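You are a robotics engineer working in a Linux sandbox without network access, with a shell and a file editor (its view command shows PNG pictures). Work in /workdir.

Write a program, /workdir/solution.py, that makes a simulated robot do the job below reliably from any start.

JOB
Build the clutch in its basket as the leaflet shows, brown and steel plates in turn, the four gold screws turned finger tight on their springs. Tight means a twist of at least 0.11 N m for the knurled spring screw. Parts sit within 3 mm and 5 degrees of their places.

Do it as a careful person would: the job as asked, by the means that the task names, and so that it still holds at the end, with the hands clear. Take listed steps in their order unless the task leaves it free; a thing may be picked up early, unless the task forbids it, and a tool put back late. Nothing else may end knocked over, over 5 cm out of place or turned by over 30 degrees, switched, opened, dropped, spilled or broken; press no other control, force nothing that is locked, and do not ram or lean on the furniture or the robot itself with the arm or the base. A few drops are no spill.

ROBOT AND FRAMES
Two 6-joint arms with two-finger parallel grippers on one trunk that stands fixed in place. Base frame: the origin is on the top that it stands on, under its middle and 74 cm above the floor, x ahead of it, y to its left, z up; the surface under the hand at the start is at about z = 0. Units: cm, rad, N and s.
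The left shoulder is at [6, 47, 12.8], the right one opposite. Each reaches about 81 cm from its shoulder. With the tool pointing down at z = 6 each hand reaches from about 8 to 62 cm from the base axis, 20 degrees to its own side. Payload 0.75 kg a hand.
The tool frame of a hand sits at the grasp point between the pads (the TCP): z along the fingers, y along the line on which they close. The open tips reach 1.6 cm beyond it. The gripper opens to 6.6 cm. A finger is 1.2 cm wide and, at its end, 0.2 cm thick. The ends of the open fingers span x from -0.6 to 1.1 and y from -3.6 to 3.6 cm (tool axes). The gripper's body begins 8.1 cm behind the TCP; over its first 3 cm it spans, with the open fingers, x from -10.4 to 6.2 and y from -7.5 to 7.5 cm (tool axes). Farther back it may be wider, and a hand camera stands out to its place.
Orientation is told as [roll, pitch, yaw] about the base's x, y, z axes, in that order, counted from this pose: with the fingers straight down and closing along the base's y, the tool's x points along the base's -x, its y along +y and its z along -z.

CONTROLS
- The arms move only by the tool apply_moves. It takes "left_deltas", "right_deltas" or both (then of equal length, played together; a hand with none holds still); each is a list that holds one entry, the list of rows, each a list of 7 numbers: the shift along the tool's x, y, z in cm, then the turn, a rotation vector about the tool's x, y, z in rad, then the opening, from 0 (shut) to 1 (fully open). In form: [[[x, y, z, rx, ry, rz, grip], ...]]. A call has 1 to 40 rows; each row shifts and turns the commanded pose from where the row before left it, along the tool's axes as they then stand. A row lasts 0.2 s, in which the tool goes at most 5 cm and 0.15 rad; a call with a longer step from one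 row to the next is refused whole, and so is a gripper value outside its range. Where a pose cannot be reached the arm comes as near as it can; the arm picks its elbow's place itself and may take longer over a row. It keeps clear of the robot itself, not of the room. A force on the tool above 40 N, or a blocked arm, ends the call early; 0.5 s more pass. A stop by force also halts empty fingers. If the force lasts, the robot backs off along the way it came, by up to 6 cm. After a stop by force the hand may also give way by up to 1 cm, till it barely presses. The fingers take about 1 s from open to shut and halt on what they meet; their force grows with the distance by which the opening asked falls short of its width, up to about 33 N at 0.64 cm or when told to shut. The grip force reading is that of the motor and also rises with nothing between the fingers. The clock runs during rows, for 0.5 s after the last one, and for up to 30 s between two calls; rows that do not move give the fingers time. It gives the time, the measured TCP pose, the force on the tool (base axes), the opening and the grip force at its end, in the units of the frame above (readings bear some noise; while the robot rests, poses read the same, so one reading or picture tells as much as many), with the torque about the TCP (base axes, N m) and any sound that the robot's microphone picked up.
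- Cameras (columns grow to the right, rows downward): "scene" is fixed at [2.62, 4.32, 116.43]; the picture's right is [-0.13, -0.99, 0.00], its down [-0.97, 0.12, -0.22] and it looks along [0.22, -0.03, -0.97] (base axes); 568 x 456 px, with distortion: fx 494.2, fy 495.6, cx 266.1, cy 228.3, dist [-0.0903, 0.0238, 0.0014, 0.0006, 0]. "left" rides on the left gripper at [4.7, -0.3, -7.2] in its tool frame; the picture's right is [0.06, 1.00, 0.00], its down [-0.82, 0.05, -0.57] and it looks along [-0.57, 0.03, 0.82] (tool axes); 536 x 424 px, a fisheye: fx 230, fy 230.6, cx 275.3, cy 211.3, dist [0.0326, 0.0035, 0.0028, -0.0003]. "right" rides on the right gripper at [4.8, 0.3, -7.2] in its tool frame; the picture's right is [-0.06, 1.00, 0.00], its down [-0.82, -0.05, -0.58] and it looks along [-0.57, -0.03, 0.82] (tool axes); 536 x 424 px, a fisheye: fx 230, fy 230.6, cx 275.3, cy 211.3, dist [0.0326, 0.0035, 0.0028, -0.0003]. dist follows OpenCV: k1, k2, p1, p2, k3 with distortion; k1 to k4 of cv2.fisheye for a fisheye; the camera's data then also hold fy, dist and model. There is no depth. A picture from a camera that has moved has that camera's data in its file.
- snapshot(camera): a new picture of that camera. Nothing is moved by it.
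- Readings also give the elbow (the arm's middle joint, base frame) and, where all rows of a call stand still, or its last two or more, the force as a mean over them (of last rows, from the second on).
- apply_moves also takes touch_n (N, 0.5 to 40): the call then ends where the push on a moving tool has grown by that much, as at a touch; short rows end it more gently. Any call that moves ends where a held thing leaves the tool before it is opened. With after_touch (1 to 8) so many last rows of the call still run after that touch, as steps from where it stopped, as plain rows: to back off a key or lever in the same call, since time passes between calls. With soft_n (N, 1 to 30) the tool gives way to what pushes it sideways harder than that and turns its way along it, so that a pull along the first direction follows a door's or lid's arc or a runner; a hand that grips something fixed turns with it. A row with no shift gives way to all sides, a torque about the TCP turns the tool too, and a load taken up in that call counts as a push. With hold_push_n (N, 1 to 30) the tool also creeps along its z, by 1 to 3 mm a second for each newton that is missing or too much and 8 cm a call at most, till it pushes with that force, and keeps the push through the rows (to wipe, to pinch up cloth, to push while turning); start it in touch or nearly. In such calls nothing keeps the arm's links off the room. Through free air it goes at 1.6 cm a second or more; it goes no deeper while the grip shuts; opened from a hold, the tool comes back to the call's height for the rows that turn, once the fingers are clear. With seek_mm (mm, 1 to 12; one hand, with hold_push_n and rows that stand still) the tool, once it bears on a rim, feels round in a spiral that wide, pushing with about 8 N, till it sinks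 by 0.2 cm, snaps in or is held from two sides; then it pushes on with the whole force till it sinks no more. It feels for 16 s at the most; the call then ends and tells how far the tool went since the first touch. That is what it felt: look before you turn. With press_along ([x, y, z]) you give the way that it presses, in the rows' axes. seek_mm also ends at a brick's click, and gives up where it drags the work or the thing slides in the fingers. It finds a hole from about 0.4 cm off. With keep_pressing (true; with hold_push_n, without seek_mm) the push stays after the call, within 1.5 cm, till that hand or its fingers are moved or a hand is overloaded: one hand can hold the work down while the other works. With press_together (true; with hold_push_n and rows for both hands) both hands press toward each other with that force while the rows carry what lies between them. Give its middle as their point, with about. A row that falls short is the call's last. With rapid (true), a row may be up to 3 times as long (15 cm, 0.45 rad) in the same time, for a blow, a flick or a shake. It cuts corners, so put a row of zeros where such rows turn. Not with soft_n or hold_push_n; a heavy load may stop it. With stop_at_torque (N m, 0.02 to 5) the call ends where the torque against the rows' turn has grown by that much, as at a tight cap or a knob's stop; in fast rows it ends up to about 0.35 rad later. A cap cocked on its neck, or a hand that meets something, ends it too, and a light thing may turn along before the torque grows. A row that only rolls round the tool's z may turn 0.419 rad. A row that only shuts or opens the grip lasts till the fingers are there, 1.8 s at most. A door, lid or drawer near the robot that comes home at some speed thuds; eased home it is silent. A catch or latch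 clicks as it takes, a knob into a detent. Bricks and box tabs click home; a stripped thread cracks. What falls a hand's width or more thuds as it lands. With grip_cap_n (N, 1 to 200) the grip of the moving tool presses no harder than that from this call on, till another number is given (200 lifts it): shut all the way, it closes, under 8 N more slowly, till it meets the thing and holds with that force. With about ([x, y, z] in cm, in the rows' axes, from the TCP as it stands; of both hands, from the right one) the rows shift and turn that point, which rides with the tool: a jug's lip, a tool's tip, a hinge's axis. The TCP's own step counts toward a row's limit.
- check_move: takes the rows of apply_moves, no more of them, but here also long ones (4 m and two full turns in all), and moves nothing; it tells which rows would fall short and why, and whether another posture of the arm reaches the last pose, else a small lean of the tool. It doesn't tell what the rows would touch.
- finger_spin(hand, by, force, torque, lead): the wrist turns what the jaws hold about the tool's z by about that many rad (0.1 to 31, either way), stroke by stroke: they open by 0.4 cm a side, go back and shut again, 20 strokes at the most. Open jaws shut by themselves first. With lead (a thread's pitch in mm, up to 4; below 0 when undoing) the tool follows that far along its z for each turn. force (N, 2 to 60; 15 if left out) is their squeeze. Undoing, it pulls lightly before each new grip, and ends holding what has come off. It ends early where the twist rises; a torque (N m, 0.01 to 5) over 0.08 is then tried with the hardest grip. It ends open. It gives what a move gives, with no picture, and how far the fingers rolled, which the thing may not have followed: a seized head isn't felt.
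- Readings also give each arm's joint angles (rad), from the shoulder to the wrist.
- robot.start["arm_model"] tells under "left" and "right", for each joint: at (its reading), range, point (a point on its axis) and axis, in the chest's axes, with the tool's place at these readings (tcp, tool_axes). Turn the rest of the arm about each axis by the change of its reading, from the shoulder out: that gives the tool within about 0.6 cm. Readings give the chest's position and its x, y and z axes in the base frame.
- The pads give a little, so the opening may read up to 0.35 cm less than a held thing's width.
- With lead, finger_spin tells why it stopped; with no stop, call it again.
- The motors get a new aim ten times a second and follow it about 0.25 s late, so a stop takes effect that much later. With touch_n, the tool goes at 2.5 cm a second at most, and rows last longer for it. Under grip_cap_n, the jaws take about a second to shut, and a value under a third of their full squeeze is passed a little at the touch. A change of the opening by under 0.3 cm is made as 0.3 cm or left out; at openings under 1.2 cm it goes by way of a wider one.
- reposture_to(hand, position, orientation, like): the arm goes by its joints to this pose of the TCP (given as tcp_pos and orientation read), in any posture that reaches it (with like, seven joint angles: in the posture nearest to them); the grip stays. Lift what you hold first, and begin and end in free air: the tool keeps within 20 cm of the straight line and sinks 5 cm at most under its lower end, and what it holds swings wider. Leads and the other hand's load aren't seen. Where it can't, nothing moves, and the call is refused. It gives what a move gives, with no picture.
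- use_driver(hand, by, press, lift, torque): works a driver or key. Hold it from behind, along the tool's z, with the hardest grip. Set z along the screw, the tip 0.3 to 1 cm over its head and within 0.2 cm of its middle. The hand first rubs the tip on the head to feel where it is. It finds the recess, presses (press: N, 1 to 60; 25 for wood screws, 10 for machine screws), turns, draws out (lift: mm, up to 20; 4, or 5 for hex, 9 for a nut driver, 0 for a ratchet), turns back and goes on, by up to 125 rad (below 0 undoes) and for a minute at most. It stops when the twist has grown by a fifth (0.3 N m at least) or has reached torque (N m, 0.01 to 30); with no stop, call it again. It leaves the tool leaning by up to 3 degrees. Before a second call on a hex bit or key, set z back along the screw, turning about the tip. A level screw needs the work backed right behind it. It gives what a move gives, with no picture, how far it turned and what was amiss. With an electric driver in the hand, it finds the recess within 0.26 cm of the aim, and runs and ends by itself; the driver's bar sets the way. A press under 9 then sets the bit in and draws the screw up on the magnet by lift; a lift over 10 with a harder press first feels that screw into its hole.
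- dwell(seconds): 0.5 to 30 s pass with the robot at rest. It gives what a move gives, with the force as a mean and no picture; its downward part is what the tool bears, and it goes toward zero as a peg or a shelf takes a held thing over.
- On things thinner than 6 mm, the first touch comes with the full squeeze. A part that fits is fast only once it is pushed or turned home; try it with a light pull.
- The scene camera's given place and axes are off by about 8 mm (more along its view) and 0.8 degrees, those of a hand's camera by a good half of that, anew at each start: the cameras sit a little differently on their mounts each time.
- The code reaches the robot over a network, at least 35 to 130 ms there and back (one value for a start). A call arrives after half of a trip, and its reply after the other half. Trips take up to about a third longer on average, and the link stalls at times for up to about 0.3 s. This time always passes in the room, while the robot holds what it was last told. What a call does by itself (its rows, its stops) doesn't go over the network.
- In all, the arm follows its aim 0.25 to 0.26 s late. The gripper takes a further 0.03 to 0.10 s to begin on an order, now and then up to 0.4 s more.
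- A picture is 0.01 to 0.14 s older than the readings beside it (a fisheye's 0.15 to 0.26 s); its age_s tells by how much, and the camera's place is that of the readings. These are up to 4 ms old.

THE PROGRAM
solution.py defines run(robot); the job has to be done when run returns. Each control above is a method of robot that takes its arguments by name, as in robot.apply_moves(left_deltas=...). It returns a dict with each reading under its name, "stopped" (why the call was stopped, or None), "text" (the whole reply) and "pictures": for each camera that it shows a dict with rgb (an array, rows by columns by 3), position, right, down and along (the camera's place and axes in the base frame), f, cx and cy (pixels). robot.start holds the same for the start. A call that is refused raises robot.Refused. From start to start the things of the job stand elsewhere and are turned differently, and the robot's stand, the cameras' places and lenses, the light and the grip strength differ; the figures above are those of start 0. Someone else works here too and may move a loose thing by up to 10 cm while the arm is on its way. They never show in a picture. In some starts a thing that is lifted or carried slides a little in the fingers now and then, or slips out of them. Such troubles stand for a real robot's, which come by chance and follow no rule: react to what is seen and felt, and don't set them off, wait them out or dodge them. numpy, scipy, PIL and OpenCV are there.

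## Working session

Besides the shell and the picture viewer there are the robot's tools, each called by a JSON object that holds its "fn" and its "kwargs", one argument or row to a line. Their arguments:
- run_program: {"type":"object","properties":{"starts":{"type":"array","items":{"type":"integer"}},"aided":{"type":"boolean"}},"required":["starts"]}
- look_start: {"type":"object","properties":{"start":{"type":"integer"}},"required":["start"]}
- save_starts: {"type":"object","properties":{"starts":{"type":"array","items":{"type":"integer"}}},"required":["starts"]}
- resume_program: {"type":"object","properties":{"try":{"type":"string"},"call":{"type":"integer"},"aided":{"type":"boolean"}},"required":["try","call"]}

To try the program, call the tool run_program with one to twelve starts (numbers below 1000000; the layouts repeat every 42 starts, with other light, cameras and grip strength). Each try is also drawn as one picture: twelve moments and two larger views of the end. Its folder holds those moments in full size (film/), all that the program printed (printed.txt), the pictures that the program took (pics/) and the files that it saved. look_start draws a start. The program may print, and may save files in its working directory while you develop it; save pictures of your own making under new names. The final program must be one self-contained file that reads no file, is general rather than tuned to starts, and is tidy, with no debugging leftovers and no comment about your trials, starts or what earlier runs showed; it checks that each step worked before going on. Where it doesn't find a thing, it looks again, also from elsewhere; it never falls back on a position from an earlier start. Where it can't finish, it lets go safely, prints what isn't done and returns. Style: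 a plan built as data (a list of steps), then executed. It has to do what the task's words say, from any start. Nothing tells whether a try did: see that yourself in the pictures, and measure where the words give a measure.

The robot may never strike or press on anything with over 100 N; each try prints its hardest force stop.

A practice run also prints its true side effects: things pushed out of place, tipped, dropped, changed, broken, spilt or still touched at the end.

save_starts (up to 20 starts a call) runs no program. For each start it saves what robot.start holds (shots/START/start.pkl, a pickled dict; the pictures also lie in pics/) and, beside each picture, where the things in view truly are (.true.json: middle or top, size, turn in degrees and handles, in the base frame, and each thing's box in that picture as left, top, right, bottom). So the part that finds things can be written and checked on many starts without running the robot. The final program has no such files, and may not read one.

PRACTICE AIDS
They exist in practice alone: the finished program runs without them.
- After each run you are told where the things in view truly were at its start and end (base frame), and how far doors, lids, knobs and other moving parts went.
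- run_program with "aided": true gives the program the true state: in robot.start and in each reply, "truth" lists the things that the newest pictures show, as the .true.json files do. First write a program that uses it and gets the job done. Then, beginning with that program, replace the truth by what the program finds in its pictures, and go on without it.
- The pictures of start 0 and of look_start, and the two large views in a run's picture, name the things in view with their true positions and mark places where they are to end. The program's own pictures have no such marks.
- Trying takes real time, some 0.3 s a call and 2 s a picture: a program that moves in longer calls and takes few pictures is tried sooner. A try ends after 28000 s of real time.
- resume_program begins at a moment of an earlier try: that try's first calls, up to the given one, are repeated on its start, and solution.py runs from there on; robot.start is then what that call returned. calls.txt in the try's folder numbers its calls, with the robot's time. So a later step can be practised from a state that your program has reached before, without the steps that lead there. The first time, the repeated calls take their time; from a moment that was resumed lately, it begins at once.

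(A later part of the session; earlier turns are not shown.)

```bash
cd /workdir; cat src/70_skills.py
```

```text
# ---------------------------------------------------------------- handling the parts

class Handler(Planner):
    """Takes parts up, passes them on and lays them down."""

    def spot(self, arm, thing, pivot, doubt, swings=(0,)):
        """Bring a thing's pose up to date from the hand that is about to take it; it may have swung about the pivot's y."""
        view, part, others = arm.look(), thing.shape, self.world.besides(thing)
        results = []
        for swing, reaches in product(swings, ((12, 8, 5, 3, 2, 1.5), (4, 3, 2, 1.5))):
            fit = refit(view, Thing(part, swung(pivot, swing) @ thing.pose), others, pivot, doubt, reaches)
            results.append((likeness([view], part, fit, others) - 0.08 * abs(swing), fit.pose))
        score, pose = max(results, key=lambda result: result[0])
        if score < 0.4:
            raise Trouble(f"the {part.name} is not where it was")
        thing.pose = pose

    def grasp(self, thing, take):
        arm, part = take.arm, thing.shape
        goal = shift(0, 0, 0.15 * take.grip.on_table) @ thing.pose @ take.pose
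        arm.move(backed(goal, 0.8), 0.15, 2, 1.2)
        arm.move(goal, 0.1, 4, 0.6, height=1)
        if take.grip.on_table:
            arm.press(3)
        arm.shut(part.squeeze)
        if abs(arm.opening + 0.12 - take.grip.width) > 0.2:
            arm.set_opening(take.opening)
            raise Trouble(f"the fingers missed the {part.name}")
        held = inverse(arm.tool) @ thing.pose
        arm.load, arm.attempts = thing, 0
        arm.held = arm.grasped = shift(0, -carry(held @ take.pose, PAD)[1], 0) @ held

    def check_hold(self, arm, view):
        """Measure how the part sits in the fingers, where it may have slid or swung."""
        part = arm.load.shape
        if arm.opening < 0.15:
            raise Trouble(f"the {part.name} slipped out of the fingers")
        fit = fit_held(view, part, arm.grasped, 1, 1)
        if fit.support < part.clear_support:
            fit = max(fit, fit_held(view, part, arm.grasped, 4, 8), key=lambda other: other.support - 0.06 * (other is not fit))
        if fit.support < 0.4:
            raise Trouble(f"the {part.name} is not to be seen in the fingers")
        arm.held = inverse(arm.tool) @ fit.pose
        if np.abs(carry(arm.held, part.hull.centres) - carry(arm.grasped, part.hull.centres)).max() > 0.18:
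            arm.grasped = arm.held

    def pick(self, thing, take):
        arm = take.arm
        self.use(arm)
        arm.set_opening(take.opening)
        self.travel(arm, backed(thing.pose @ take.pose, APPROACH))
        self.spot(arm, thing, frame(at=thing.core), [0.4, 0.4, 0.12, 0.02, 0.02, 0.05])
        self.grasp(thing, take)
        self.world.loose.remove(thing)
        self.rise(arm, next((by for by in range(4, 12) if self.world.gaps(Balls.at(thing.rims + by * Z)).min() > 1.5), 4))
        self.check_hold(arm, arm.look())

    def take_from(self, giver, take):
        """Close in on the giver's load and grasp it, unless it has swung so far that the hands must meet anew."""
        thing, taker, pad = giver.load, take.arm, giver.tool @ frame(at=PAD)
        for back, doubt, swings in ((3, 0.3, 0.13 * np.arange(-6, 7)), (1, 0.2, (0,))):
            taker.move(backed(thing.pose @ take.pose, back), 0.2, 2)
            self.spot(taker, thing, pad, [doubt] * 3 + [0.02, 0.05, 0.02], swings)
            swing = difference(giver.tool, thing.pose @ inverse(giver.held))[4]
            if abs(swing) > 0.25:
                giver.held = giver.grasped = swung(frame(at=PAD), swing) @ giver.held
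                raise Trouble(f"the {thing.shape.name} has swung in the fingers")
        self.grasp(thing, take)

    def hand_over(self, giver, pose, take):
        thing, taker = giver.load, take.arm
        self.travel(giver, pose @ inverse(giver.held))
        self.check_hold(giver, giver.look())
        thing.pose = giver.tool @ giver.held
        taker.set_opening(take.opening)
        self.travel(taker, backed(thing.pose @ take.pose, 6))
        try:
            self.take_from(giver, take)
        except Trouble:
            taker.move(backed(taker.tool, 6), 1, 1, 1.5)
            raise
        giver.let_go(1.6)
        giver.move(backed(giver.tool, 6), 1, 1, 1.5)
        self.use(taker)
        self.check_hold(taker, taker.look())

    def put_down(self, arm, pose):
        thing = arm.load
        self.use(arm)
        self.travel(arm, backed(pose @ inverse(arm.held), APPROACH))
        self.check_hold(arm, arm.look())
        for height in (0.9, 0.1):
            arm.move(shift(0, 0, height) @ pose @ inverse(arm.held), 0.1, 3, 0.8, height=1)
        thing.pose = pose
        arm.let_go(1.4)
        self.world.loose.append(thing)
        arm.move(backed(arm.tool, APPROACH), 1, 1, 1.2)

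    def riders(self, thing):
        """The small parts that would be knocked if a plate were lifted."""
        sweep = lattice([0], [0], np.arange(0.5, 4, 0.2)).reshape(-1, 1, 3)
        return [other for other in self.world.loose if isinstance(thing.shape, Plate) and isinstance(other.shape, SmallPart)
                and thing.distance(other.rims - sweep).min() < 0.12]


class Fitter(Handler):
    """Puts the parts into the clutch."""

    def __init__(self, robot, parts):
        super().__init__(robot, parts)
        self.unchecked = None

    def sight_clutch(self, view, *more, least=0.5):
        """The clutch's pose as this camera has it."""
        fit = fit_edges([view], outline_of(CLUTCH, [*self.world.built, *more]), self.world.clutch.pose, [0.3] * 3 + [0.01] * 3, (6, 4, 2, 1.5))
        if fit.support < least:
            raise Trouble("the clutch does not show clearly")
        return fit.pose

    def sight_load(self, arm):
        view = arm.look()
        self.check_hold(arm, view)
        return self.sight_clutch(view, Thing(arm.load.shape, arm.tool @ arm.held))

    def lower(self, arm, step):
        """Line the held part up over its guide and lower it; tells whether it has gone in."""
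        def go(z, within, tries):
            return arm.move(clutch @ step.at(z) @ inverse(arm.held), within, tries, 0.5, carry(arm.held, step.part.leads), 0.4)

        def height():
            return (inverse(clutch) @ arm.tool @ arm.held)[2, 3]

        for _ in range(7):
            clutch = self.sight_load(arm)
            if go(step.entry + HOVER, step.play, 0):
                break
            go(step.entry + HOVER, 0.8 * step.play, 6)
        release = self.releasing(arm, step, inverse(arm.held), arm.opening)[1]
        if release is None:
            raise Trouble(f"the {step.part.name} sits badly in the fingers")
        if not go(max(release, step.entry - 0.45), 0.14, 2) and release < step.entry - 0.45 or step.part is SCREW:
            arm.press(6, seek_mm=3)
        if height() > step.entry - 0.2 > release + 0.2:
            return False
        if height() > release + 0.2 and step.part is not SCREW:
            go(release, 0.15, 2)
        off = difference(self.sight_load(arm) @ step.at(release), arm.tool @ arm.held)
        return np.hypot(*off[:2]) < 0.22 and off[2] < step.slack and np.hypot(*off[3:5]) < 0.12

    def settled(self, view, step, least):
        """Where the part has come to rest on its way to the seat, in the clutch's frame; None if it does not show there."""
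        clutch = self.sight_clutch(view, Thing(step.part, self.world.clutch.pose @ step.at(step.seat[2])), least=0)
        others = [Thing(CLUTCH, clutch)] + [Thing(thing.shape, clutch @ inverse(self.world.clutch.pose) @ thing.pose) for thing in self.world.built]
        fits = [refit(view, thing, others, frame(at=thing.core), [0.08, 0.08, 0.3, 0.04, 0.04, 0.03], (5, 3, 2, 1.5))
                for thing in (Thing(step.part, clutch @ step.at(z)) for z in np.arange(step.seat[2], step.entry + 0.4, 0.4))]
        best = max(fits, key=lambda fit: fit.support + 0.08 * (fit is fits[0]))
        return inverse(clutch) @ best.pose if best.support > least and face_colour([view], step.part, best.pose, others) > 0.5 else None

    def insert(self, arm, step, turn):
        arm.held, arm.grasped = arm.held @ inverse(turn), arm.grasped @ inverse(turn)
        self.use(arm)
        self.travel(arm, self.world.clutch.pose @ step.at(step.over) @ inverse(arm.held))
        for _ in range(3):
            if self.lower(arm, step):
                break
            arm.relax()
            self.rise(arm, step.entry + 1.2 - (arm.tool @ arm.held)[2, 3])
        else:
            raise Trouble(f"the {step.part.name} does not go in")
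        self.unchecked = arm.load
        arm.let_go(LET_GO)
        self.rise(arm, 5)

    def confirm(self, step):
        """See that the part which was let go has come to rest in its seat."""
        thing, world = self.unchecked, self.world
        thing.pose = world.clutch.pose @ step.at(step.seat[2])
        arm = min(self.arms, key=lambda arm: apart(arm.tool, thing.pose))

        def is_home(rest):
            return rest is not None and rest[2, 3] < step.seat[2] + 0.3 and np.sin(lean(rest)) < 0.09

        arm.set_opening(FULL_OPENING)
        rests = [self.settled(arm.look(), step, 0.74) if apart(arm.tool, thing.pose) < 12 else None]
        if not is_home(rests[0]):
            rests = [self.settled(view, step, 0.58) for view in self.close_views(thing, arm, 3)]
        self.unchecked = None
        if sum(map(is_home, rests)) > len(rests) / 2:
            return world.built.append(thing)
        seen = [rest for rest in rests if rest is not None]
        if not seen or isinstance(step.part, Plate):
            self.lost.append(thing)
            raise Trouble(f"the {step.part.name} is not in its place")
        thing.pose = world.clutch.pose @ seen[-1]
        world.loose.append(thing)
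        raise Trouble(f"the {step.part.name} has not gone home")


class Tightener(Fitter):
    """Turns the screws, stroke by stroke."""

    @staticmethod
    def has_head(arm):
        return abs(arm.opening + 0.15 - 2 * SCREW.head.radius) < 0.12

    def take_head(self, arm, pose):
        """Shut the fingers on the middle of the screw's head, clear of its flange."""
        for attempt in range(4):
            arm.move(shift(0, 0, 0.08 * attempt) @ pose, 0.13, 5, 0.7, height=0.7)
            arm.set_opening(0, grip_cap_n=SCREW.squeeze)
            if self.has_head(arm) and abs(pose[:3, 0] @ (carry(arm.tool, TIP) - carry(pose, TIP))) < 0.22:
                return
            arm.set_opening(AROUND_HEAD)
        raise Trouble("the fingers miss the screw's head")

    def stroke(self, arm, pose, by, **options):
        """Take the head, turn it, let go and turn back; gives the angle made, whether it met resistance, and the twist."""
        self.take_head(arm, pose)
        place, began = carry(pose, TIP), arm.angles[5]
        try:
            torque = arm.wind(by, place, **options)
            made, resisted = abs(arm.angles[5] - began), arm.resisted
            if not self.has_head(arm):
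                raise Trouble("the screw's head slid out of the fingers")
        finally:
            arm.set_opening(AROUND_HEAD)
        friction = arm.wind(-made, place)
        return made, resisted, torque - friction

    def tighten(self, step):
        """Run a screw down its thread till it bears, then turn on with the hardest grip, the fingers slipping at the end."""
        clutch = self.world.clutch.pose
        screw = min((thing for thing in self.world.built if thing.shape is SCREW), key=lambda thing: apart(thing.pose, clutch @ step.at(0)))

        def over_head(azimuth, tips):
            axes = turn_onto(Z, clutch[:3, 2]) @ hand_axes(azimuth)
            return frame(axes, carry(clutch @ step.at(screw.pose[2, 3]), tips * Z)) @ frame(at=-TIP)

        arm = min(self.arms, key=lambda arm: arm.strain(over_head(arm.bearing(screw.core), 2.6)) + self.noise())
        middle = arm.solve(over_head(arm.bearing(screw.core), 2.6))
        if middle is None:
            raise Trouble("no hand reaches the screw")
        azimuth = arm.bearing(screw.core) + arm.linkage.roll_sense * middle[5] + STROKE / 2
        self.use(arm)
        arm.set_opening(AROUND_HEAD)
        self.travel(arm, over_head(azimuth, 2.6))
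        clutch = self.sight_clutch(arm.look())
        arm.move(over_head(azimuth, 1.9), 0.15, 4, 0.7)

        halts = 0
        for _ in range(14):
            made, resisted, _ = self.stroke(arm, over_head(azimuth, 0.55), STROKE, stop_at_torque=BEARING_TWIST)
            screw.pose[2, 3] = max(step.tight, screw.pose[2, 3] - THREAD * made / (2 * np.pi))
            halts = halts + 1 if resisted else 0
            if halts > (0 if screw.pose[2, 3] < step.tight + 0.7 * THREAD else 2):
                break
        twists = []
        while len(twists) < 5 or (np.mean(sorted(twists)[-3:]) < 1.3 * step.twist and len(twists) < 10):
            twists.append(self.stroke(arm, over_head(azimuth, 0.55), LAST_STROKE)[2])
        self.rise(arm, 4)
        if not halts and np.mean(sorted(twists)[-3:]) < step.twist:
            raise Trouble("the screw does not get tight")
        screw.pose[2, 3] = step.tight
```

```bash
cd /workdir; cat src/50_world.py src/55_lookout.py
```

```text
# ---------------------------------------------------------------- what is on the table, and ways between it

class World:
    def __init__(self, arms, parts):
        self.clutch, self.parts, self.mirages = None, parts, {part: [] for part in parts}
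        self.fixtures = [Thing(MAST, np.eye(4))] + [Thing(ARM_FOOT, shift(*arm.shoulder[:2], 0)) for arm in arms]
        self.forbidden, self.built, self.loose = [], [], []

    @property
    def standing(self):
        return ([self.clutch] if self.clutch else []) + self.fixtures + self.built

    @property
    def things(self):
        return self.standing + self.loose

    def missing(self, part):
        return self.parts.count(part) - sum(thing.shape is part for thing in self.built + self.loose)

    def besides(self, thing):
        return [other for other in self.things if other is not thing]

    @contextmanager
    def without(self, thing):
        loose, self.loose = self.loose, [other for other in self.loose if other is not thing]
        try:
            yield
        finally:
            self.loose = loose

    def keep_out(self, height, behind):
        """Until the table has been looked over, count it as covered to a height, and as high as the leaflet from some x on."""
        covered = Shape(Block((0, 0, 0), (100, 100, height)), Block((behind + 50, 0, 0), (50, 100, LEAFLET.TOP)))
        self.forbidden = [Thing(OFF_LIMITS, np.eye(4)), Thing(covered, np.eye(4))]

    def gaps(self, balls, extra=(), floor=0.0):
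        """The balls' distances from the floor (first row) and from each thing that is near."""
        rows = [balls.centres[:, 2] - balls.radii - floor]
        for thing in (*self.things, *self.forbidden, *extra):
            near = np.linalg.norm(balls.centres - thing.pose[:3, 3], axis=1) - balls.radii < thing.shape.size + 6
            if near.any():
                rows.append(np.full(len(near), 6.0))
                rows[-1][near] = thing.distance(balls.centres[near]) - balls.radii[near]
        return np.array(rows)


class Rig:
    """Both arms, moving through the room without touching anything."""
    CRUISE, CLUTTER = 13.0, 2.5

    def __init__(self, robot, parts):
        self.robot = robot
        self.arms = [Arm(robot, side) for side in ("right", "left")]
        self.world = World(self.arms, parts)
        self.dice = np.random.default_rng(0)

    def other(self, arm):
        return self.arms[arm is self.arms[0]]

    def other_body(self, arm):
        other = self.other(arm)
        return Thing(Shape(other.hull(other.angles)), np.eye(4))

    def room_at(self, arm, postures):
        hulls = [arm.hull(angles) for angles in postures]
        balls = Balls(np.vstack([hull.centres for hull in hulls]), np.concatenate([hull.radii for hull in hulls]))
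        return self.world.gaps(balls, extra=[self.other_body(arm)], floor=self.CLUTTER).min(0).reshape(len(hulls), -1).min(1)

    @staticmethod
    def raised(arm, pose, by):
        """A pose higher up, drawn in toward the shoulder as far as the arm needs it."""
        inward = -rot(arm.bearing(pose[:3, 3]) * Z) @ X
        poses = (frame(at=by * Z + back * inward) @ pose for back in np.arange(0, 16, 0.5))
        return next((pose for pose in poses if arm.solve(pose) is not None), None)

    def ways(self, arm, goal):
        """Ways to a posture, the plainest first."""
        def above(angles):
            pose = self.raised(arm, arm.tool_at(angles), max(2.0, self.CRUISE - np.min(arm.hull(angles).centres[:, 2])))
            return [] if pose is None else [arm.solve(pose)]

        def drawn_in(angles, height):
            bearing = arm.bearing(arm.tool_at(angles)[:3, 3])
            home = arm.solve(frame(hand_axes(bearing), arm.shoulder * [1, 1, 0] + rot(bearing * Z) @ [27, 0, height]))
            return [] if home is None else [np.r_[home[:5], angles[5]]]

        leave, arrive = above(arm.angles), above(goal)
        yield from ([goal], leave + [goal], arrive + [goal], leave + arrive + [goal])
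        for height in (24, 16, 30):
            for first, last in (([], []), (leave, []), ([], arrive), (leave, arrive)):
                yield first + drawn_in(arm.angles, height) + drawn_in(goal, height) + last + [goal]
        for count in range(240):
            via = arm.angles + (goal - arm.angles) * self.dice.random(6) + 0.25 * self.dice.normal(size=6)
            if arm.strain(arm.tool_at(via)) < 6:
                yield leave * (count % 4 > 1) + [via] + arrive * (count % 2) + [goal]

    def travel(self, arm, pose):
        goal = arm.solve(pose)
        if goal is None:
            raise Trouble(f"the {arm.side} arm cannot reach a pose")
        best, best_lack = None, 1.5
        for count, way in enumerate(self.ways(arm, goal)):
            stops = [arm.angles, *way]
            postures = np.vstack([np.linspace(a, b, 2 + int(np.linalg.norm((b - a) * LEVERS) / 2)) for a, b in zip(stops, stops[1:])])
            gone = np.r_[0, np.cumsum(np.linalg.norm(np.diff(postures, axis=0) * LEVERS, axis=1))]
            room = self.room_at(arm, postures)
            wanted = np.minimum(2.8, np.minimum(room[0] + 0.15 * gone, room[-1] + 0.15 * (gone[-1] - gone)) - 0.2)
            lack = np.max(wanted - room)
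            if lack < best_lack and room.min() > min(0.3, room[0] - 0.1, room[-1] - 0.1):
                best, best_lack = way, lack
            if best_lack <= 0.01 * count:
                break
        if best is None:
            raise Trouble(f"the {arm.side} arm finds no free way")
        arm.follow(best, 3.0 if arm.load else 4.0)

    def park(self, arm):
        outward = np.sign(arm.shoulder[1]) * 0.1
        pose = frame(hand_axes(outward), arm.shoulder * [1, 1, 0] + rot(outward * Z) @ [20, 0, 24])
        if arm.miss(pose) > 4:
            self.travel(arm, pose)

    def rise(self, arm, by):
        """Lift the hand straight up, as far as that goes, and on inward."""
        start = arm.tool
        straight = [height for height in np.arange(by, 0.4, -0.5) if arm.solve(shift(0, 0, height) @ start) is not None]
        if straight:
            arm.move(shift(0, 0, straight[0]) @ start, 0.2, 1, 1.2)
        slanting = self.raised(arm, start, by)
        if (not straight or straight[0] < by - 0.1) and slanting is not None:
            arm.move(slanting, 0.2, 1, 1.2)
# ---------------------------------------------------------------- looking about

class Lookout(Rig):
    """Finds out where the arms truly are and what lies where."""

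    def __init__(self, robot, parts):
        super().__init__(robot, parts)
        self.setbacks, self.lost = 0, []

    def noise(self):
        """Added to costs, so that after a setback another way is tried."""
        return 0.7 * min(self.setbacks, 4) * self.dice.random()

    def use(self, arm):
        self.park(self.other(arm))

    def free_postures(self, arm, poses, room):
        postures = [arm.solve(pose) for pose in poses if arm.strain(pose) < 2.5]
        return [angles for angles, gap in zip(postures, self.room_at(arm, postures)) if gap > room] if postures else []

    def look_from(self, arm, angles):
        self.travel(arm, arm.tool_at(angles))
        if arm.grip < 1:
            arm.set_opening(FULL_OPENING)
        return arm.look()

    def first_views(self):
        yield [arm.view_from(self.robot.start["pictures"][arm.side]) for arm in self.arms]
        for arm in self.arms:
            self.use(arm)
            for place in lattice((32, 24), np.sign(arm.shoulder[1]) * np.array([0, -10, 12]), [0]).reshape(-1, 3):
                poses = [arm.look_pose(place, arm.bearing(place), slant, 34) for slant in (0.3, 0.5, 0.7)]
                yield [self.look_from(arm, angles) for angles in self.free_postures(arm, poses, 2)[:1]]

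    def find_the_clutch(self):
        self.world.keep_out(11, 48)
        for views in self.first_views():
            fits = [fit for view in views for fit in find_clutch(view)]
            if fits:
                pose = max(fits, key=lambda fit: fit.support).pose
                self.world.clutch = Thing(CLUTCH, shift(*pose[:2, 3], 0) @ yawed(heading(pose)))
                self.world.keep_out(8, pose[0, 3] + 20)
                return
        raise Trouble("the clutch basket is nowhere to be seen")

    def calibrate(self, arm, clutch_known):
        """Look at the clutch from all sides, and learn the arm's errors from where it appears."""
        clutch = self.world.clutch
        middle = carry(clutch.pose, 3 * Z)
        poses = [arm.look_pose(middle, arm.bearing(middle) + turn, slant, distance, aside) for slant in (0.2, 0.45, 0, 0.75, -0.3)
                 for turn in both_ways(0.8, 1.6, 2.5) for distance in (28, 24) for aside in both_ways(0.3)]
        postures = self.free_postures(arm, poses, 4.5)
        views, sightings = [], []
        for angles in varied(postures, 8) + varied(postures[1::2], 8):
            view = self.look_from(arm, angles)
            fit = fit_clutch_roughly(view, clutch.pose)
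            if fit.support > 0.68 and fit.count > 200 and abs(difference(clutch.pose, fit.pose)[5]) < 0.4:
                views.append(view)
                sightings.append(Sighting.of(view, fit))
                clutch.pose, misfit = calibrate(arm, sightings, clutch.pose, clutch_known)
                if len(sightings) >= 8 and misfit < 1.5:
                    break
        else:
            if len(sightings) < 5 or misfit > 3:
                raise Trouble(f"the {arm.side} camera does not show the clutch well enough")
        for view in views:
            view.tool, view.pose = arm.tool_at(view.angles), arm.tool_at(view.angles) @ arm.mount
        arm.white = white_balance(views, clutch)
        if not clutch_known:
            clutch.pose = max((clutch.pose, clutch.pose @ yawed(np.pi / 2)),
                              key=lambda pose: fit_edges(views, outline_of(CLUTCH), pose, [0.1] * 3 + [0.005] * 3, (2, 1.5)).support)

    def survey(self, arm):
        """Pictures that show the arm's part of the table, each place from several sides."""
        cells = lattice(np.arange(1, 72, 3), np.arange(-63, 64, 3), [1]).reshape(-1, 3)
        own, foreign = (np.hypot(*(cells - each.shoulder)[:, :2].T) for each in (arm, self.other(arm)))
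        cells = cells[(own > 11) & (own < 70) & (own < foreign + 8)]
        inward = -np.sign(arm.shoulder[1])
        poses = [frame(hand_axes(inward * bearing + turn, slant), arm.shoulder * [1, 1, 0] + rot(inward * bearing * Z) @ [reach, 0, height])
                 for bearing in np.arange(-0.7, 1.5, 0.3) for reach, height in ((18, 22), (28, 22), (38, 22), (47, 19), (42, 32))
                 for turn in both_ways(0.9, 1.8) for slant in (0.15, 0.5)]
        postures = self.free_postures(arm, poses, 3)
        eye, worth = arm.look(), []
        for angles in postures:
            eye.tool, eye.pose = arm.tool_at(angles), arm.tool_at(angles) @ arm.mount
            distance = np.linalg.norm(cells - eye.eye, axis=1)
            worth.append(eye.sees(cells) * ramp(distance, 52, 32) * ramp(eye.eye[2] / distance, 0.45, 0.7))
        lack, chosen = np.full(len(cells), 2.6), []
        while len(chosen) < 11:
            gains = np.minimum(worth, lack) @ lack
            gains[chosen] = 0
            if gains.max() < 0.04 * len(cells):
                break
            chosen.append(int(gains.argmax()))
            lack = np.maximum(lack - worth[chosen[-1]], 0)
        return [self.look_from(arm, angles) for angles in varied([postures[k] for k in chosen], len(chosen))]

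    def by_range(self, point):
        return sorted(self.arms, key=lambda arm: arm.range_to(point))

    def close_views(self, thing, arm, count=2, distance=None):
        """Pictures of a thing from close by and from different sides."""
        self.use(arm)
        near = distance or (17 if isinstance(thing.shape, SmallPart) else 23)
        options = []
        for turn, slant, farther in lattice(np.linspace(-np.pi, np.pi, 12, endpoint=False), (0.15, 0.4, 0.65, 0.9), (0, 4, 9)).reshape(-1, 3):
            pose = arm.look_pose(thing.core, arm.bearing(thing.core) + turn, slant, near + farther)
            cost = arm.strain(pose) + 0.2 * farther + 2 * abs(slant - 0.4) + 0.2 * abs(turn) + self.noise()
            if np.isfinite(cost):
                options.append((cost, arm.solve(pose), (pose @ arm.mount)[:3, 3]))
        rooms = self.room_at(arm, [angles for _, angles, _ in options]) if options else []
        options = [(cost + 6 * self.veiled(thing, eye), angles, unit(eye - thing.core))
                   for (cost, angles, eye), room in zip(options, rooms) if room > 2.5]
        views = []
        while options and len(views) < count:
            _, angles, side = min(options, key=lambda option: option[0])
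            views.append(self.look_from(arm, angles))
            options = [(cost + 12 * max(0, 0.6 - np.linalg.norm(other - side)), later, other) for cost, later, other in options if later is not angles]
        return views

    def veiled(self, thing, eye):
        """How much of a thing is hidden from eye; a plate that is seen edge on counts as hidden."""
        edge_on = isinstance(thing.shape, Plate) * ramp(abs(unit(eye - thing.core) @ thing.pose[:3, 2]), 0.75, 0.3)
        return edge_on + np.mean(~unhidden(eye, thing.rims, self.world.besides(thing)))

    def views_round(self, thing, count, distance=None):
        """Close views from both arms, as far as they reach."""
        near, far = self.by_range(thing.core)
        views = self.close_views(thing, far, count // 2, distance) if far.range_to(thing.core) < 72 else []
        return views + self.close_views(thing, near, count - len(views), distance)

    def note_parts(self, views, low, high, parts, heights=()):
        """Add to the loose things those missing parts that the pictures show."""
        world = self.world
        charts = [Chart(views, low, high, z) for z in (1.3, 0.3, 2.2, *heights)]
        for part in parts:
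            world.loose += find_parts(views, part, charts, world.things, world.missing(part), world.mirages[part])

    def look_over(self):
        """Calibrate both arms and find everything on the table."""
        world, views = self.world, []
        self.find_the_clutch()
        for rank, arm in enumerate(self.by_range(world.clutch.pose[:3, 3])):
            self.use(arm)
            self.calibrate(arm, rank > 0)
            views += self.survey(arm)
        for shape, z in ((LEAFLET, 0.3), (REST, 1.3), (RACK, 2.2)):
            world.fixtures += find_fixtures(views, shape, Chart(views, *TABLE, z), world.standing)
        if any(thing.shape is LEAFLET for thing in world.fixtures):
            world.forbidden.pop()
        self.note_parts(views, *TABLE, PARTS)

    def search(self, part):
        """Look the whole table over again for a part."""
        views = []
        for arm in self.arms:
            self.use(arm)
            views += self.survey(arm)
        self.note_parts(views, *TABLE, [part])
        self.world.mirages[part].clear()

    def search_near(self, part, place):
        """Look for a part that has gone from a place. By the clutch it may stand high, so the hands keep above that."""
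        world, low, high = self.world, place[:2] - 19, place[:2] + 19
        world.forbidden.append(Thing(Shape(Tube(12, 0, 10.5)), world.clutch.pose))
        try:
            views = self.views_round(Thing(part, shift(*place[:2], 2)), 6, 25)
        finally:
            world.forbidden.pop()
        if views and isinstance(part, Plate):
            pose, score = find_fallen(views, part, low, high, world.things)
            if score > part.least_score:
                return world.loose.append(Thing(part, pose))
        if views:
            self.note_parts(views, low, high, [part], np.arange(3.3, 11, 1.1) if isinstance(part, SmallPart) else ())

    def find_again(self, part, place):
        """Search round a place, then the whole table, then round the clutch; tells whether the part is found."""
        lacking = self.world.missing(part)
        self.search_near(part, place)
        if self.world.missing(part) == lacking:
            self.search(part)
        if self.world.missing(part) == lacking:
            self.search_near(part, self.world.clutch.pose[:3, 3])
        return self.world.missing(part) < lacking

    def examine(self, thing):
        """Measure a loose thing's pose from close by."""
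        part, others = thing.shape, self.world.besides(thing)
        views = self.close_views(thing, self.by_range(thing.core)[0])
        if not views:
            raise Trouble(f"the {part.name} cannot be looked at")
        pose, score = locate(views, part, thing.pose, others)
        if 0.3 < score < 0.72:
            pose, score = locate(self.views_round(Thing(part, pose), 4) or views, part, pose, others)
        if score < 0.55 - 0.02 * min(self.setbacks, 6) or is_taken(Thing(part, pose), others):
            self.world.loose.remove(thing)
            self.world.mirages[part].append(frame(at=thing.core))
            self.lost.append(thing)
            raise Trouble(f"the {part.name} is not where it was")
        thing.pose = pose
```

```bash
cd /workdir; cat src/60_planning.py src/80_building.py src/90_plan.py
```

```text
# ---------------------------------------------------------------- choosing grips and routes

APPROACH, LET_GO, HOVER, OVER_ALL = 3.5, 0.7, 0.5, 11.2
STROKE, LAST_STROKE, THREAD, AROUND_HEAD, BEARING_TWIST = 5.2, 1.6, 0.1, 3.0, 0.035


@dataclass(eq=False)
class Insert:
    """Put a part in: its origin's place in the clutch, the height at which it meets its guide, heights to let go at."""
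    name: str
    part: Part
    seat: tuple
    entry: float
    releases: tuple
    play: float
    slant: float = 0.95
    slack: float = 0.3

    def at(self, z):
        return shift(*self.seat[:2], z)

    @property
    def over(self):
        return OVER_ALL - self.part.lowest(np.eye(4))


@dataclass(eq=False)
class Tighten:
    """Turn the screw on a post down to a height, until it takes more than a twist."""
    name: str
    post: tuple
    tight: float
    twist: float

    def at(self, z):
        return shift(*self.post, z)


@dataclass
class Take:
    arm: Arm
    grip: Grip
    pose: np.ndarray
    opening: float


def cheapest(options, surcharge, most=np.inf):
    """Of (cost, choice) pairs, the best once surcharge(choice), a costly (cost, result), is added."""
    best = (np.inf, None)
    for count, (cost, choice) in enumerate(sorted(options, key=lambda option: option[0])):
        if cost + 0.25 >= best[0] or count >= most:
            break
        more, result = surcharge(choice)
        if cost + more < best[0]:
            best = (cost + more, result)
    return best


def slope(tool):
    return np.pi - lean(tool)


def backed(tool, by):
    return tool @ shift(0, 0, -by)


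class Planner(Lookout):
    """Each method gives the cost of the best way and that way; the cost is infinite where there is none."""

    def crowding(self, arm, tool, opening, on_table=False, wanted=0.6):
        """What it costs that the hand comes near to things; on_table lets the fingers touch the table."""
        angles = arm.solve(tool)
        if angles is None:
            return np.inf
        balls = (fingers(opening) + HAND_BODY).moved(tool) + Balls.at(arm.linkage.forearm(angles), 5.5).moved(arm.foot)
        gaps = self.world.gaps(balls, floor=-wanted * on_table * (balls.radii == 0)).min(1)
        return np.inf if gaps.min() < wanted / 15 else 3 * np.sum(ramp(gaps, wanted, 0) ** 2)

    def awkwardness(self, arm, tool, steepest=1.0):
        return arm.strain(tool) + 2 * slope(tool) ** 2 + self.noise() if slope(tool) < steepest else np.inf

    def releasing(self, arm, step, grip_pose, width):
        """The height at which to let the part go."""
        return cheapest([(0.7 * k, z) for k, z in enumerate(step.releases)],
                        lambda z: (self.crowding(arm, self.world.clutch.pose @ step.at(z) @ grip_pose, width + LET_GO), z))

    def placing(self, arm, step, grip_pose, width):
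        """The turn of the part in its seat."""
        def tool(turn, z):
            return self.world.clutch.pose @ step.at(z) @ turn @ grip_pose

        def surcharge(turn):
            way_down = arm.strain(tool(turn, step.over)) / 3 + self.crowding(arm, tool(turn, step.entry + 1.5), width)
            return way_down + (way_down < np.inf and self.releasing(arm, step, turn @ grip_pose, width)[0]), turn

        return cheapest([(self.awkwardness(arm, tool(turn, step.entry), step.slant), turn) for turn in step.part.symmetries], surcharge)

    def taking(self, thing, onward, most=np.inf):
        """How to pick a thing up; onward(arm, grip) is the cost of what is to follow, which is asked at most so often."""
        onward = cache(onward)

        def surcharge(take):
            tool = thing.pose @ take.pose

            def nearness(opening):
                costs = (self.crowding(take.arm, backed(tool, back), opening, take.grip.on_table) / (1 + back) for back in (0, 1.2, APPROACH))
                return sum(costs), replace(take, opening=opening)

            if take.grip.on_table and carry(tool, TIP)[2] > 0.25 or onward.cache_info().misses >= most:
                return np.inf, None
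            cost, best = cheapest([(cost, take.grip.width + gap) for cost, gap in ((0, 1.6), (0.8, 1.0), (3, 0.6))], nearness)
            return (cost + onward(take.arm, take.grip) if best else cost), best

        arms = [arm for arm in self.arms if arm.range_to(thing.core) < 80]
        takes = [Take(arm, grip, turn @ grip.pose, 0) for arm in arms for grip in thing.shape.grips for turn in thing.shape.symmetries]
        with self.world.without(thing):
            return cheapest([(take.grip.cost + self.awkwardness(take.arm, thing.pose @ take.pose), take) for take in takes], surcharge)

    def final_grips(self, arm, step):
        """The best grips with which an arm can put the part in."""
        grips = sorted((grip for grip in step.part.grips if grip.upper), key=lambda grip: grip.cost)
        costs = ((grip.cost + self.placing(arm, step, grip.pose, grip.width)[0], grip) for grip in grips)
        return sorted(islice((entry for entry in costs if entry[0] < np.inf), 5), key=lambda entry: entry[0])[:2]

    def meeting(self, giver, grip_pose, width, final_grips):
        """Where the giver is to hold out the part, and how the other arm takes it."""
        taker, holding = self.other(giver), (fingers(width + 1) + HAND_BODY).moved(grip_pose)
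        takes = []
        for (cost, grip), turn in product(final_grips, np.arange(8) * np.pi / 4):
            pose = yawed(turn + np.arctan2(-grip_pose[0, 1], grip_pose[1, 1])) @ grip.pose
            hand = fingers(grip.width + 1.8) + HAND_BODY
            gap = min(np.min(holding.distance(hand.moved(backed(pose, back)).centres) - hand.radii) for back in (0, 2))
            if gap > 0.3:
                takes.append((cost + 2 * ramp(gap, 1.0, 0.3), Take(taker, grip, pose, grip.width + 1.8)))

        def room(arm, tool, opening):
            return self.crowding(arm, tool, opening, wanted=6) + self.crowding(arm, backed(tool, 6), opening, wanted=6)

        def surcharge(pose):
            cost, take = cheapest([(cost + taker.strain(pose @ take.pose), take) for cost, take in takes],
                                  lambda take: (room(taker, pose @ take.pose, take.opening), take), 3)
            return cost + room(giver, pose @ grip_pose, width) if take else cost, (pose, take)

        toward = np.sign(taker.shoulder[1]) * np.pi / 2
        turns = [rot((toward + turn) * Z) @ rot((np.pi / 2 - rise) * Y) @ rot(roll * Z)
                 for turn in both_ways(0.4, 0.8) for rise in (0, 0.5, 1.0) for roll in np.arange(8) * np.pi / 4] if takes else []
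        poses = [frame(turn, place) for turn in turns for place in lattice((20, 30, 40), (-10, 0, 10), (17, 24)).reshape(-1, 3)]
        least = min((cost for cost, _ in takes), default=0)
        cost, way = cheapest([(giver.strain(pose @ grip_pose) + 0.06 * pose[2, 3] + (apart(pose, self.world.clutch.pose) < 8) + least + self.noise(), pose)
                              for pose in poses], surcharge, 150)
        return cost - least, way

    def direct(self, step, thing):
        return self.taking(thing, lambda arm, grip: self.placing(arm, step, grip.pose, grip.width)[0] if grip.upper else np.inf)

    def hand_to_hand(self, step, thing):
        if not isinstance(thing.shape, SmallPart):
            return np.inf, None
        onward = cache(lambda arm: min((cost for cost, _ in self.final_grips(self.other(arm), step)), default=np.inf))
        return self.taking(thing, lambda arm, grip: np.inf if grip.upper else onward(arm))

    def layings(self, arm, part, grip_pose, width):
        """Free places on the table for a held part, the handiest for both arms first."""
        spots = lattice(np.arange(9, 54, 3), np.arange(-42, 43, 3), [0.8]).reshape(-1, 3)
        free = self.world.gaps(Balls.at(spots, part.solids[0].radius + 2))[1:].min(0)
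        options = []
        for rank, stance in enumerate(part.stances):
            posture = min((frame(rot(stance * Y)) @ turn for turn in part.symmetries), key=lambda posture: slope(posture @ grip_pose))
            posture = frame(at=-carry(posture, part.core) * [1, 1, 0] - part.lowest(posture) * Z) @ posture
            if slope(posture @ grip_pose) < 0.95:
                options += [(0.15 * max(each.range_to(spot) for each in self.arms) + 3 * rank + ramp(room, 2, 0) + self.noise(), spot, posture)
                            for spot, room in zip(spots, free) if room > 0]
        used = []
        for _, spot, posture in sorted(options, key=lambda option: option[0])[:150]:
            if all(np.linalg.norm(spot - earlier) > 5 for earlier in used):
                poses = [shift(*spot[:2], 0) @ yawed(turn) @ posture for turn in np.arange(12) * np.pi / 6]
                cost, pose = cheapest([(self.awkwardness(arm, pose @ grip_pose), pose) for pose in poses], lambda pose: (
                    sum(self.crowding(arm, backed(shift(0, 0, 0.2) @ pose @ grip_pose, back), width + 1.4, True, 1.5) for back in (0, APPROACH)), pose))
                if cost < 8:
                    used.append(spot)
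                    yield pose

    def laying(self, arm, step, grip_pose, width):
        """A place on the table from which the part can go on to its seat."""
        for pose in islice(self.layings(arm, step.part, grip_pose, width), 5):
            thing = Thing(step.part, pose)
            if self.direct(step, thing)[0] < 16 or self.hand_to_hand(step, thing)[0] < 16:
                return pose
        return None

    def by_the_table(self, step, thing):
        return self.taking(thing, lambda arm, grip: np.inf if self.laying(arm, step, grip.pose, grip.width) is None else 0.0, 6)

    def route(self, step, thing):
        """The cost, the kind of route and how to pick the thing up."""
        best = (np.inf, None, None)
        for kind, toll in ((self.direct, 0), (self.hand_to_hand, 8), (self.by_the_table, 14)):
            if toll + 2 < best[0]:
                cost, take = kind(step, thing)
                best = min(best, (cost + toll, kind, take), key=lambda way: way[0])
        return best
# ---------------------------------------------------------------- working through the steps

class Builder(Tightener):
    MOST_SETBACKS = 12

    def __init__(self, robot, parts):
        super().__init__(robot, parts)
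        self.failures = Counter()

    def fetch(self, step):
        """Pick up a part for the step, or else a part that is in its way."""
        world = self.world
        if not any(thing.shape is step.part for thing in world.loose) and not self.find_again(step.part, world.clutch.pose[:3, 3]):
            raise Trouble(f"no {step.part.name} is to be seen")
        things = [thing for thing in world.loose if thing.shape is step.part]
        on_top = [thing for thing in things if thing.core[2] > 3]
        thing = min(on_top or things, key=lambda thing: apart(thing.pose, world.clutch.pose) + 30 * len(self.riders(thing)) + 15 * self.failures[thing])
        self.examine(thing)
        for rider in self.riders(thing):
            self.examine(rider)
            if rider in self.riders(thing) and self.failures[rider] < 2:
                take = self.taking(rider, lambda arm, grip: 0.0 if any(True for _ in self.layings(arm, rider.shape, grip.pose, grip.width)) else np.inf)[1]
                if take:
                    self.failures[rider] += 1
                    return self.pick(rider, take)
        self.failures[thing] += 1
        take = self.route(step, thing)[2]
        if take is None:
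            raise Trouble(f"the {step.part.name} cannot be gripped where it lies")
        self.pick(thing, take)

    def pass_on(self, arm, step):
        """Bring the part in a hand one stage nearer to its seat."""
        part, grip_pose = arm.load.shape, inverse(arm.held)
        if part is step.part:
            cost, turn = self.placing(arm, step, grip_pose, arm.opening)
            if cost < 10 + 4 * self.failures[arm.load] and arm.attempts < 2:
                arm.attempts += 1
                return self.insert(arm, step, turn)
            if isinstance(part, SmallPart) and grip_pose[2, 2] > -0.5:
                way = self.meeting(arm, grip_pose, arm.opening, self.final_grips(self.other(arm), step))[1]
                if way:
                    return self.hand_over(arm, *way)
            pose = self.laying(arm, step, grip_pose, arm.opening)
            if pose is not None:
                return self.put_down(arm, pose)
        self.put_aside(arm)

    def put_aside(self, arm):
        pose = next(self.layings(arm, arm.load.shape, inverse(arm.held), arm.opening), None)
        if pose is None:
            raise Trouble(f"there is no place for the {arm.load.shape.name}")
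        self.put_down(arm, pose)

    def advance(self, step):
        """Do the next thing that the step needs; tells whether it is done."""
        if isinstance(step, Tighten):
            self.tighten(step)
            return True
        if self.unchecked:
            self.confirm(step)
            return True
        laden = [arm for arm in self.arms if arm.load]
        if laden:
            self.pass_on(laden[0], step)
        else:
            self.fetch(step)
        return False

    def recover(self, step):
        """Get the hands into free air, and find again what they have lost; it may have dropped into its seat."""
        for arm in self.arms:
            arm.relax()
            if arm.load and arm.opening < 0.15:
                thing = arm.load
                thing.pose = arm.tool @ arm.held
                if thing.shape is step.part and apart(thing.pose, self.world.clutch.pose @ step.at(0)) < 5:
                    self.unchecked = thing
                else:
                    self.lost.append(thing)
                arm.let_go(2)
            if self.room_at(arm, [arm.angles])[0] < 1.5:
                self.rise(arm, 4)
        while self.lost:
            thing = self.lost[-1]
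            if not self.find_again(thing.shape, thing.core) and isinstance(thing.shape, Plate):
                self.unchecked = thing
            self.lost.pop()

    def carry_out(self, step):
        self.setbacks, troubled = 0, False
        for _ in range(60):
            try:
                if troubled:
                    troubled = False
                    self.recover(step)
                if self.advance(step):
                    return
            except (Trouble, self.robot.Refused) as trouble:
                self.setbacks, troubled = self.setbacks + 1, True
                print(f"{step.name}: {trouble}")
                if self.setbacks > self.MOST_SETBACKS:
                    break
        raise Trouble(f"gave up on {step.name}")

    def clear_hands(self):
        for arm in self.arms:
            for action in (self.put_aside if arm.load and arm.opening > 0.15 else None, self.park):
                try:
                    if action:
                        action(arm)
                except (Trouble, self.robot.Refused) as trouble:
                    print(f"clearing the {arm.side} hand: {trouble}")
# ---------------------------------------------------------------- the plan

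RING_RELEASES = (6.5, 6.9, 7.2)
PLAN = [
    Insert("first brown plate", BROWN, (0, 0, 4.7), BASKET_TOP, RING_RELEASES, 0.1),
    Insert("first steel plate", STEEL, (0, 0, 5.0), BASKET_TOP, RING_RELEASES, 0.1),
    Insert("second brown plate", BROWN, (0, 0, 5.2), BASKET_TOP, RING_RELEASES, 0.1),
    Insert("second steel plate", STEEL, (0, 0, 5.5), BASKET_TOP, RING_RELEASES, 0.1),
    Insert("third brown plate", BROWN, (0, 0, 5.7), BASKET_TOP, RING_RELEASES, 0.1),
    Insert("lifter", LIFTER, (0, 0, 4.6), SHAFT_TOP, (4.9, 5.2), 0.06),
    Insert("pressure plate", PRESSURE_PLATE, (0, 0, 6.0), POST_TOP, (6.3, 7.0, 7.6), 0.07),
    *(Insert(f"spring {k}", SPRING, (*post, 6.85), POST_TOP, (7.3, 7.8), 0.07) for k, post in enumerate(POSTS, 1)),
    *(step for k, post in enumerate(POSTS, 1) for step in (
        Insert(f"screw {k}", SCREW, (*post, 9.88), POST_TOP + 1.1, (9.88,), 0.06, 0.5, 0.18),
        Tighten(f"tightening screw {k}", post, 9.28, 0.11)))]


def run(robot):
    builder = Builder(robot, [step.part for step in PLAN if isinstance(step, Insert)])
    to_do = list(PLAN)
    try:
        builder.look_over()
        while to_do:
            builder.carry_out(to_do[0])
            to_do.pop(0)
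    except (Trouble, robot.Refused) as trouble:
        print(f"Stopped: {trouble}. Not done: {', '.join(step.name for step in to_do)}.")
    finally:
        builder.clear_hands()
```

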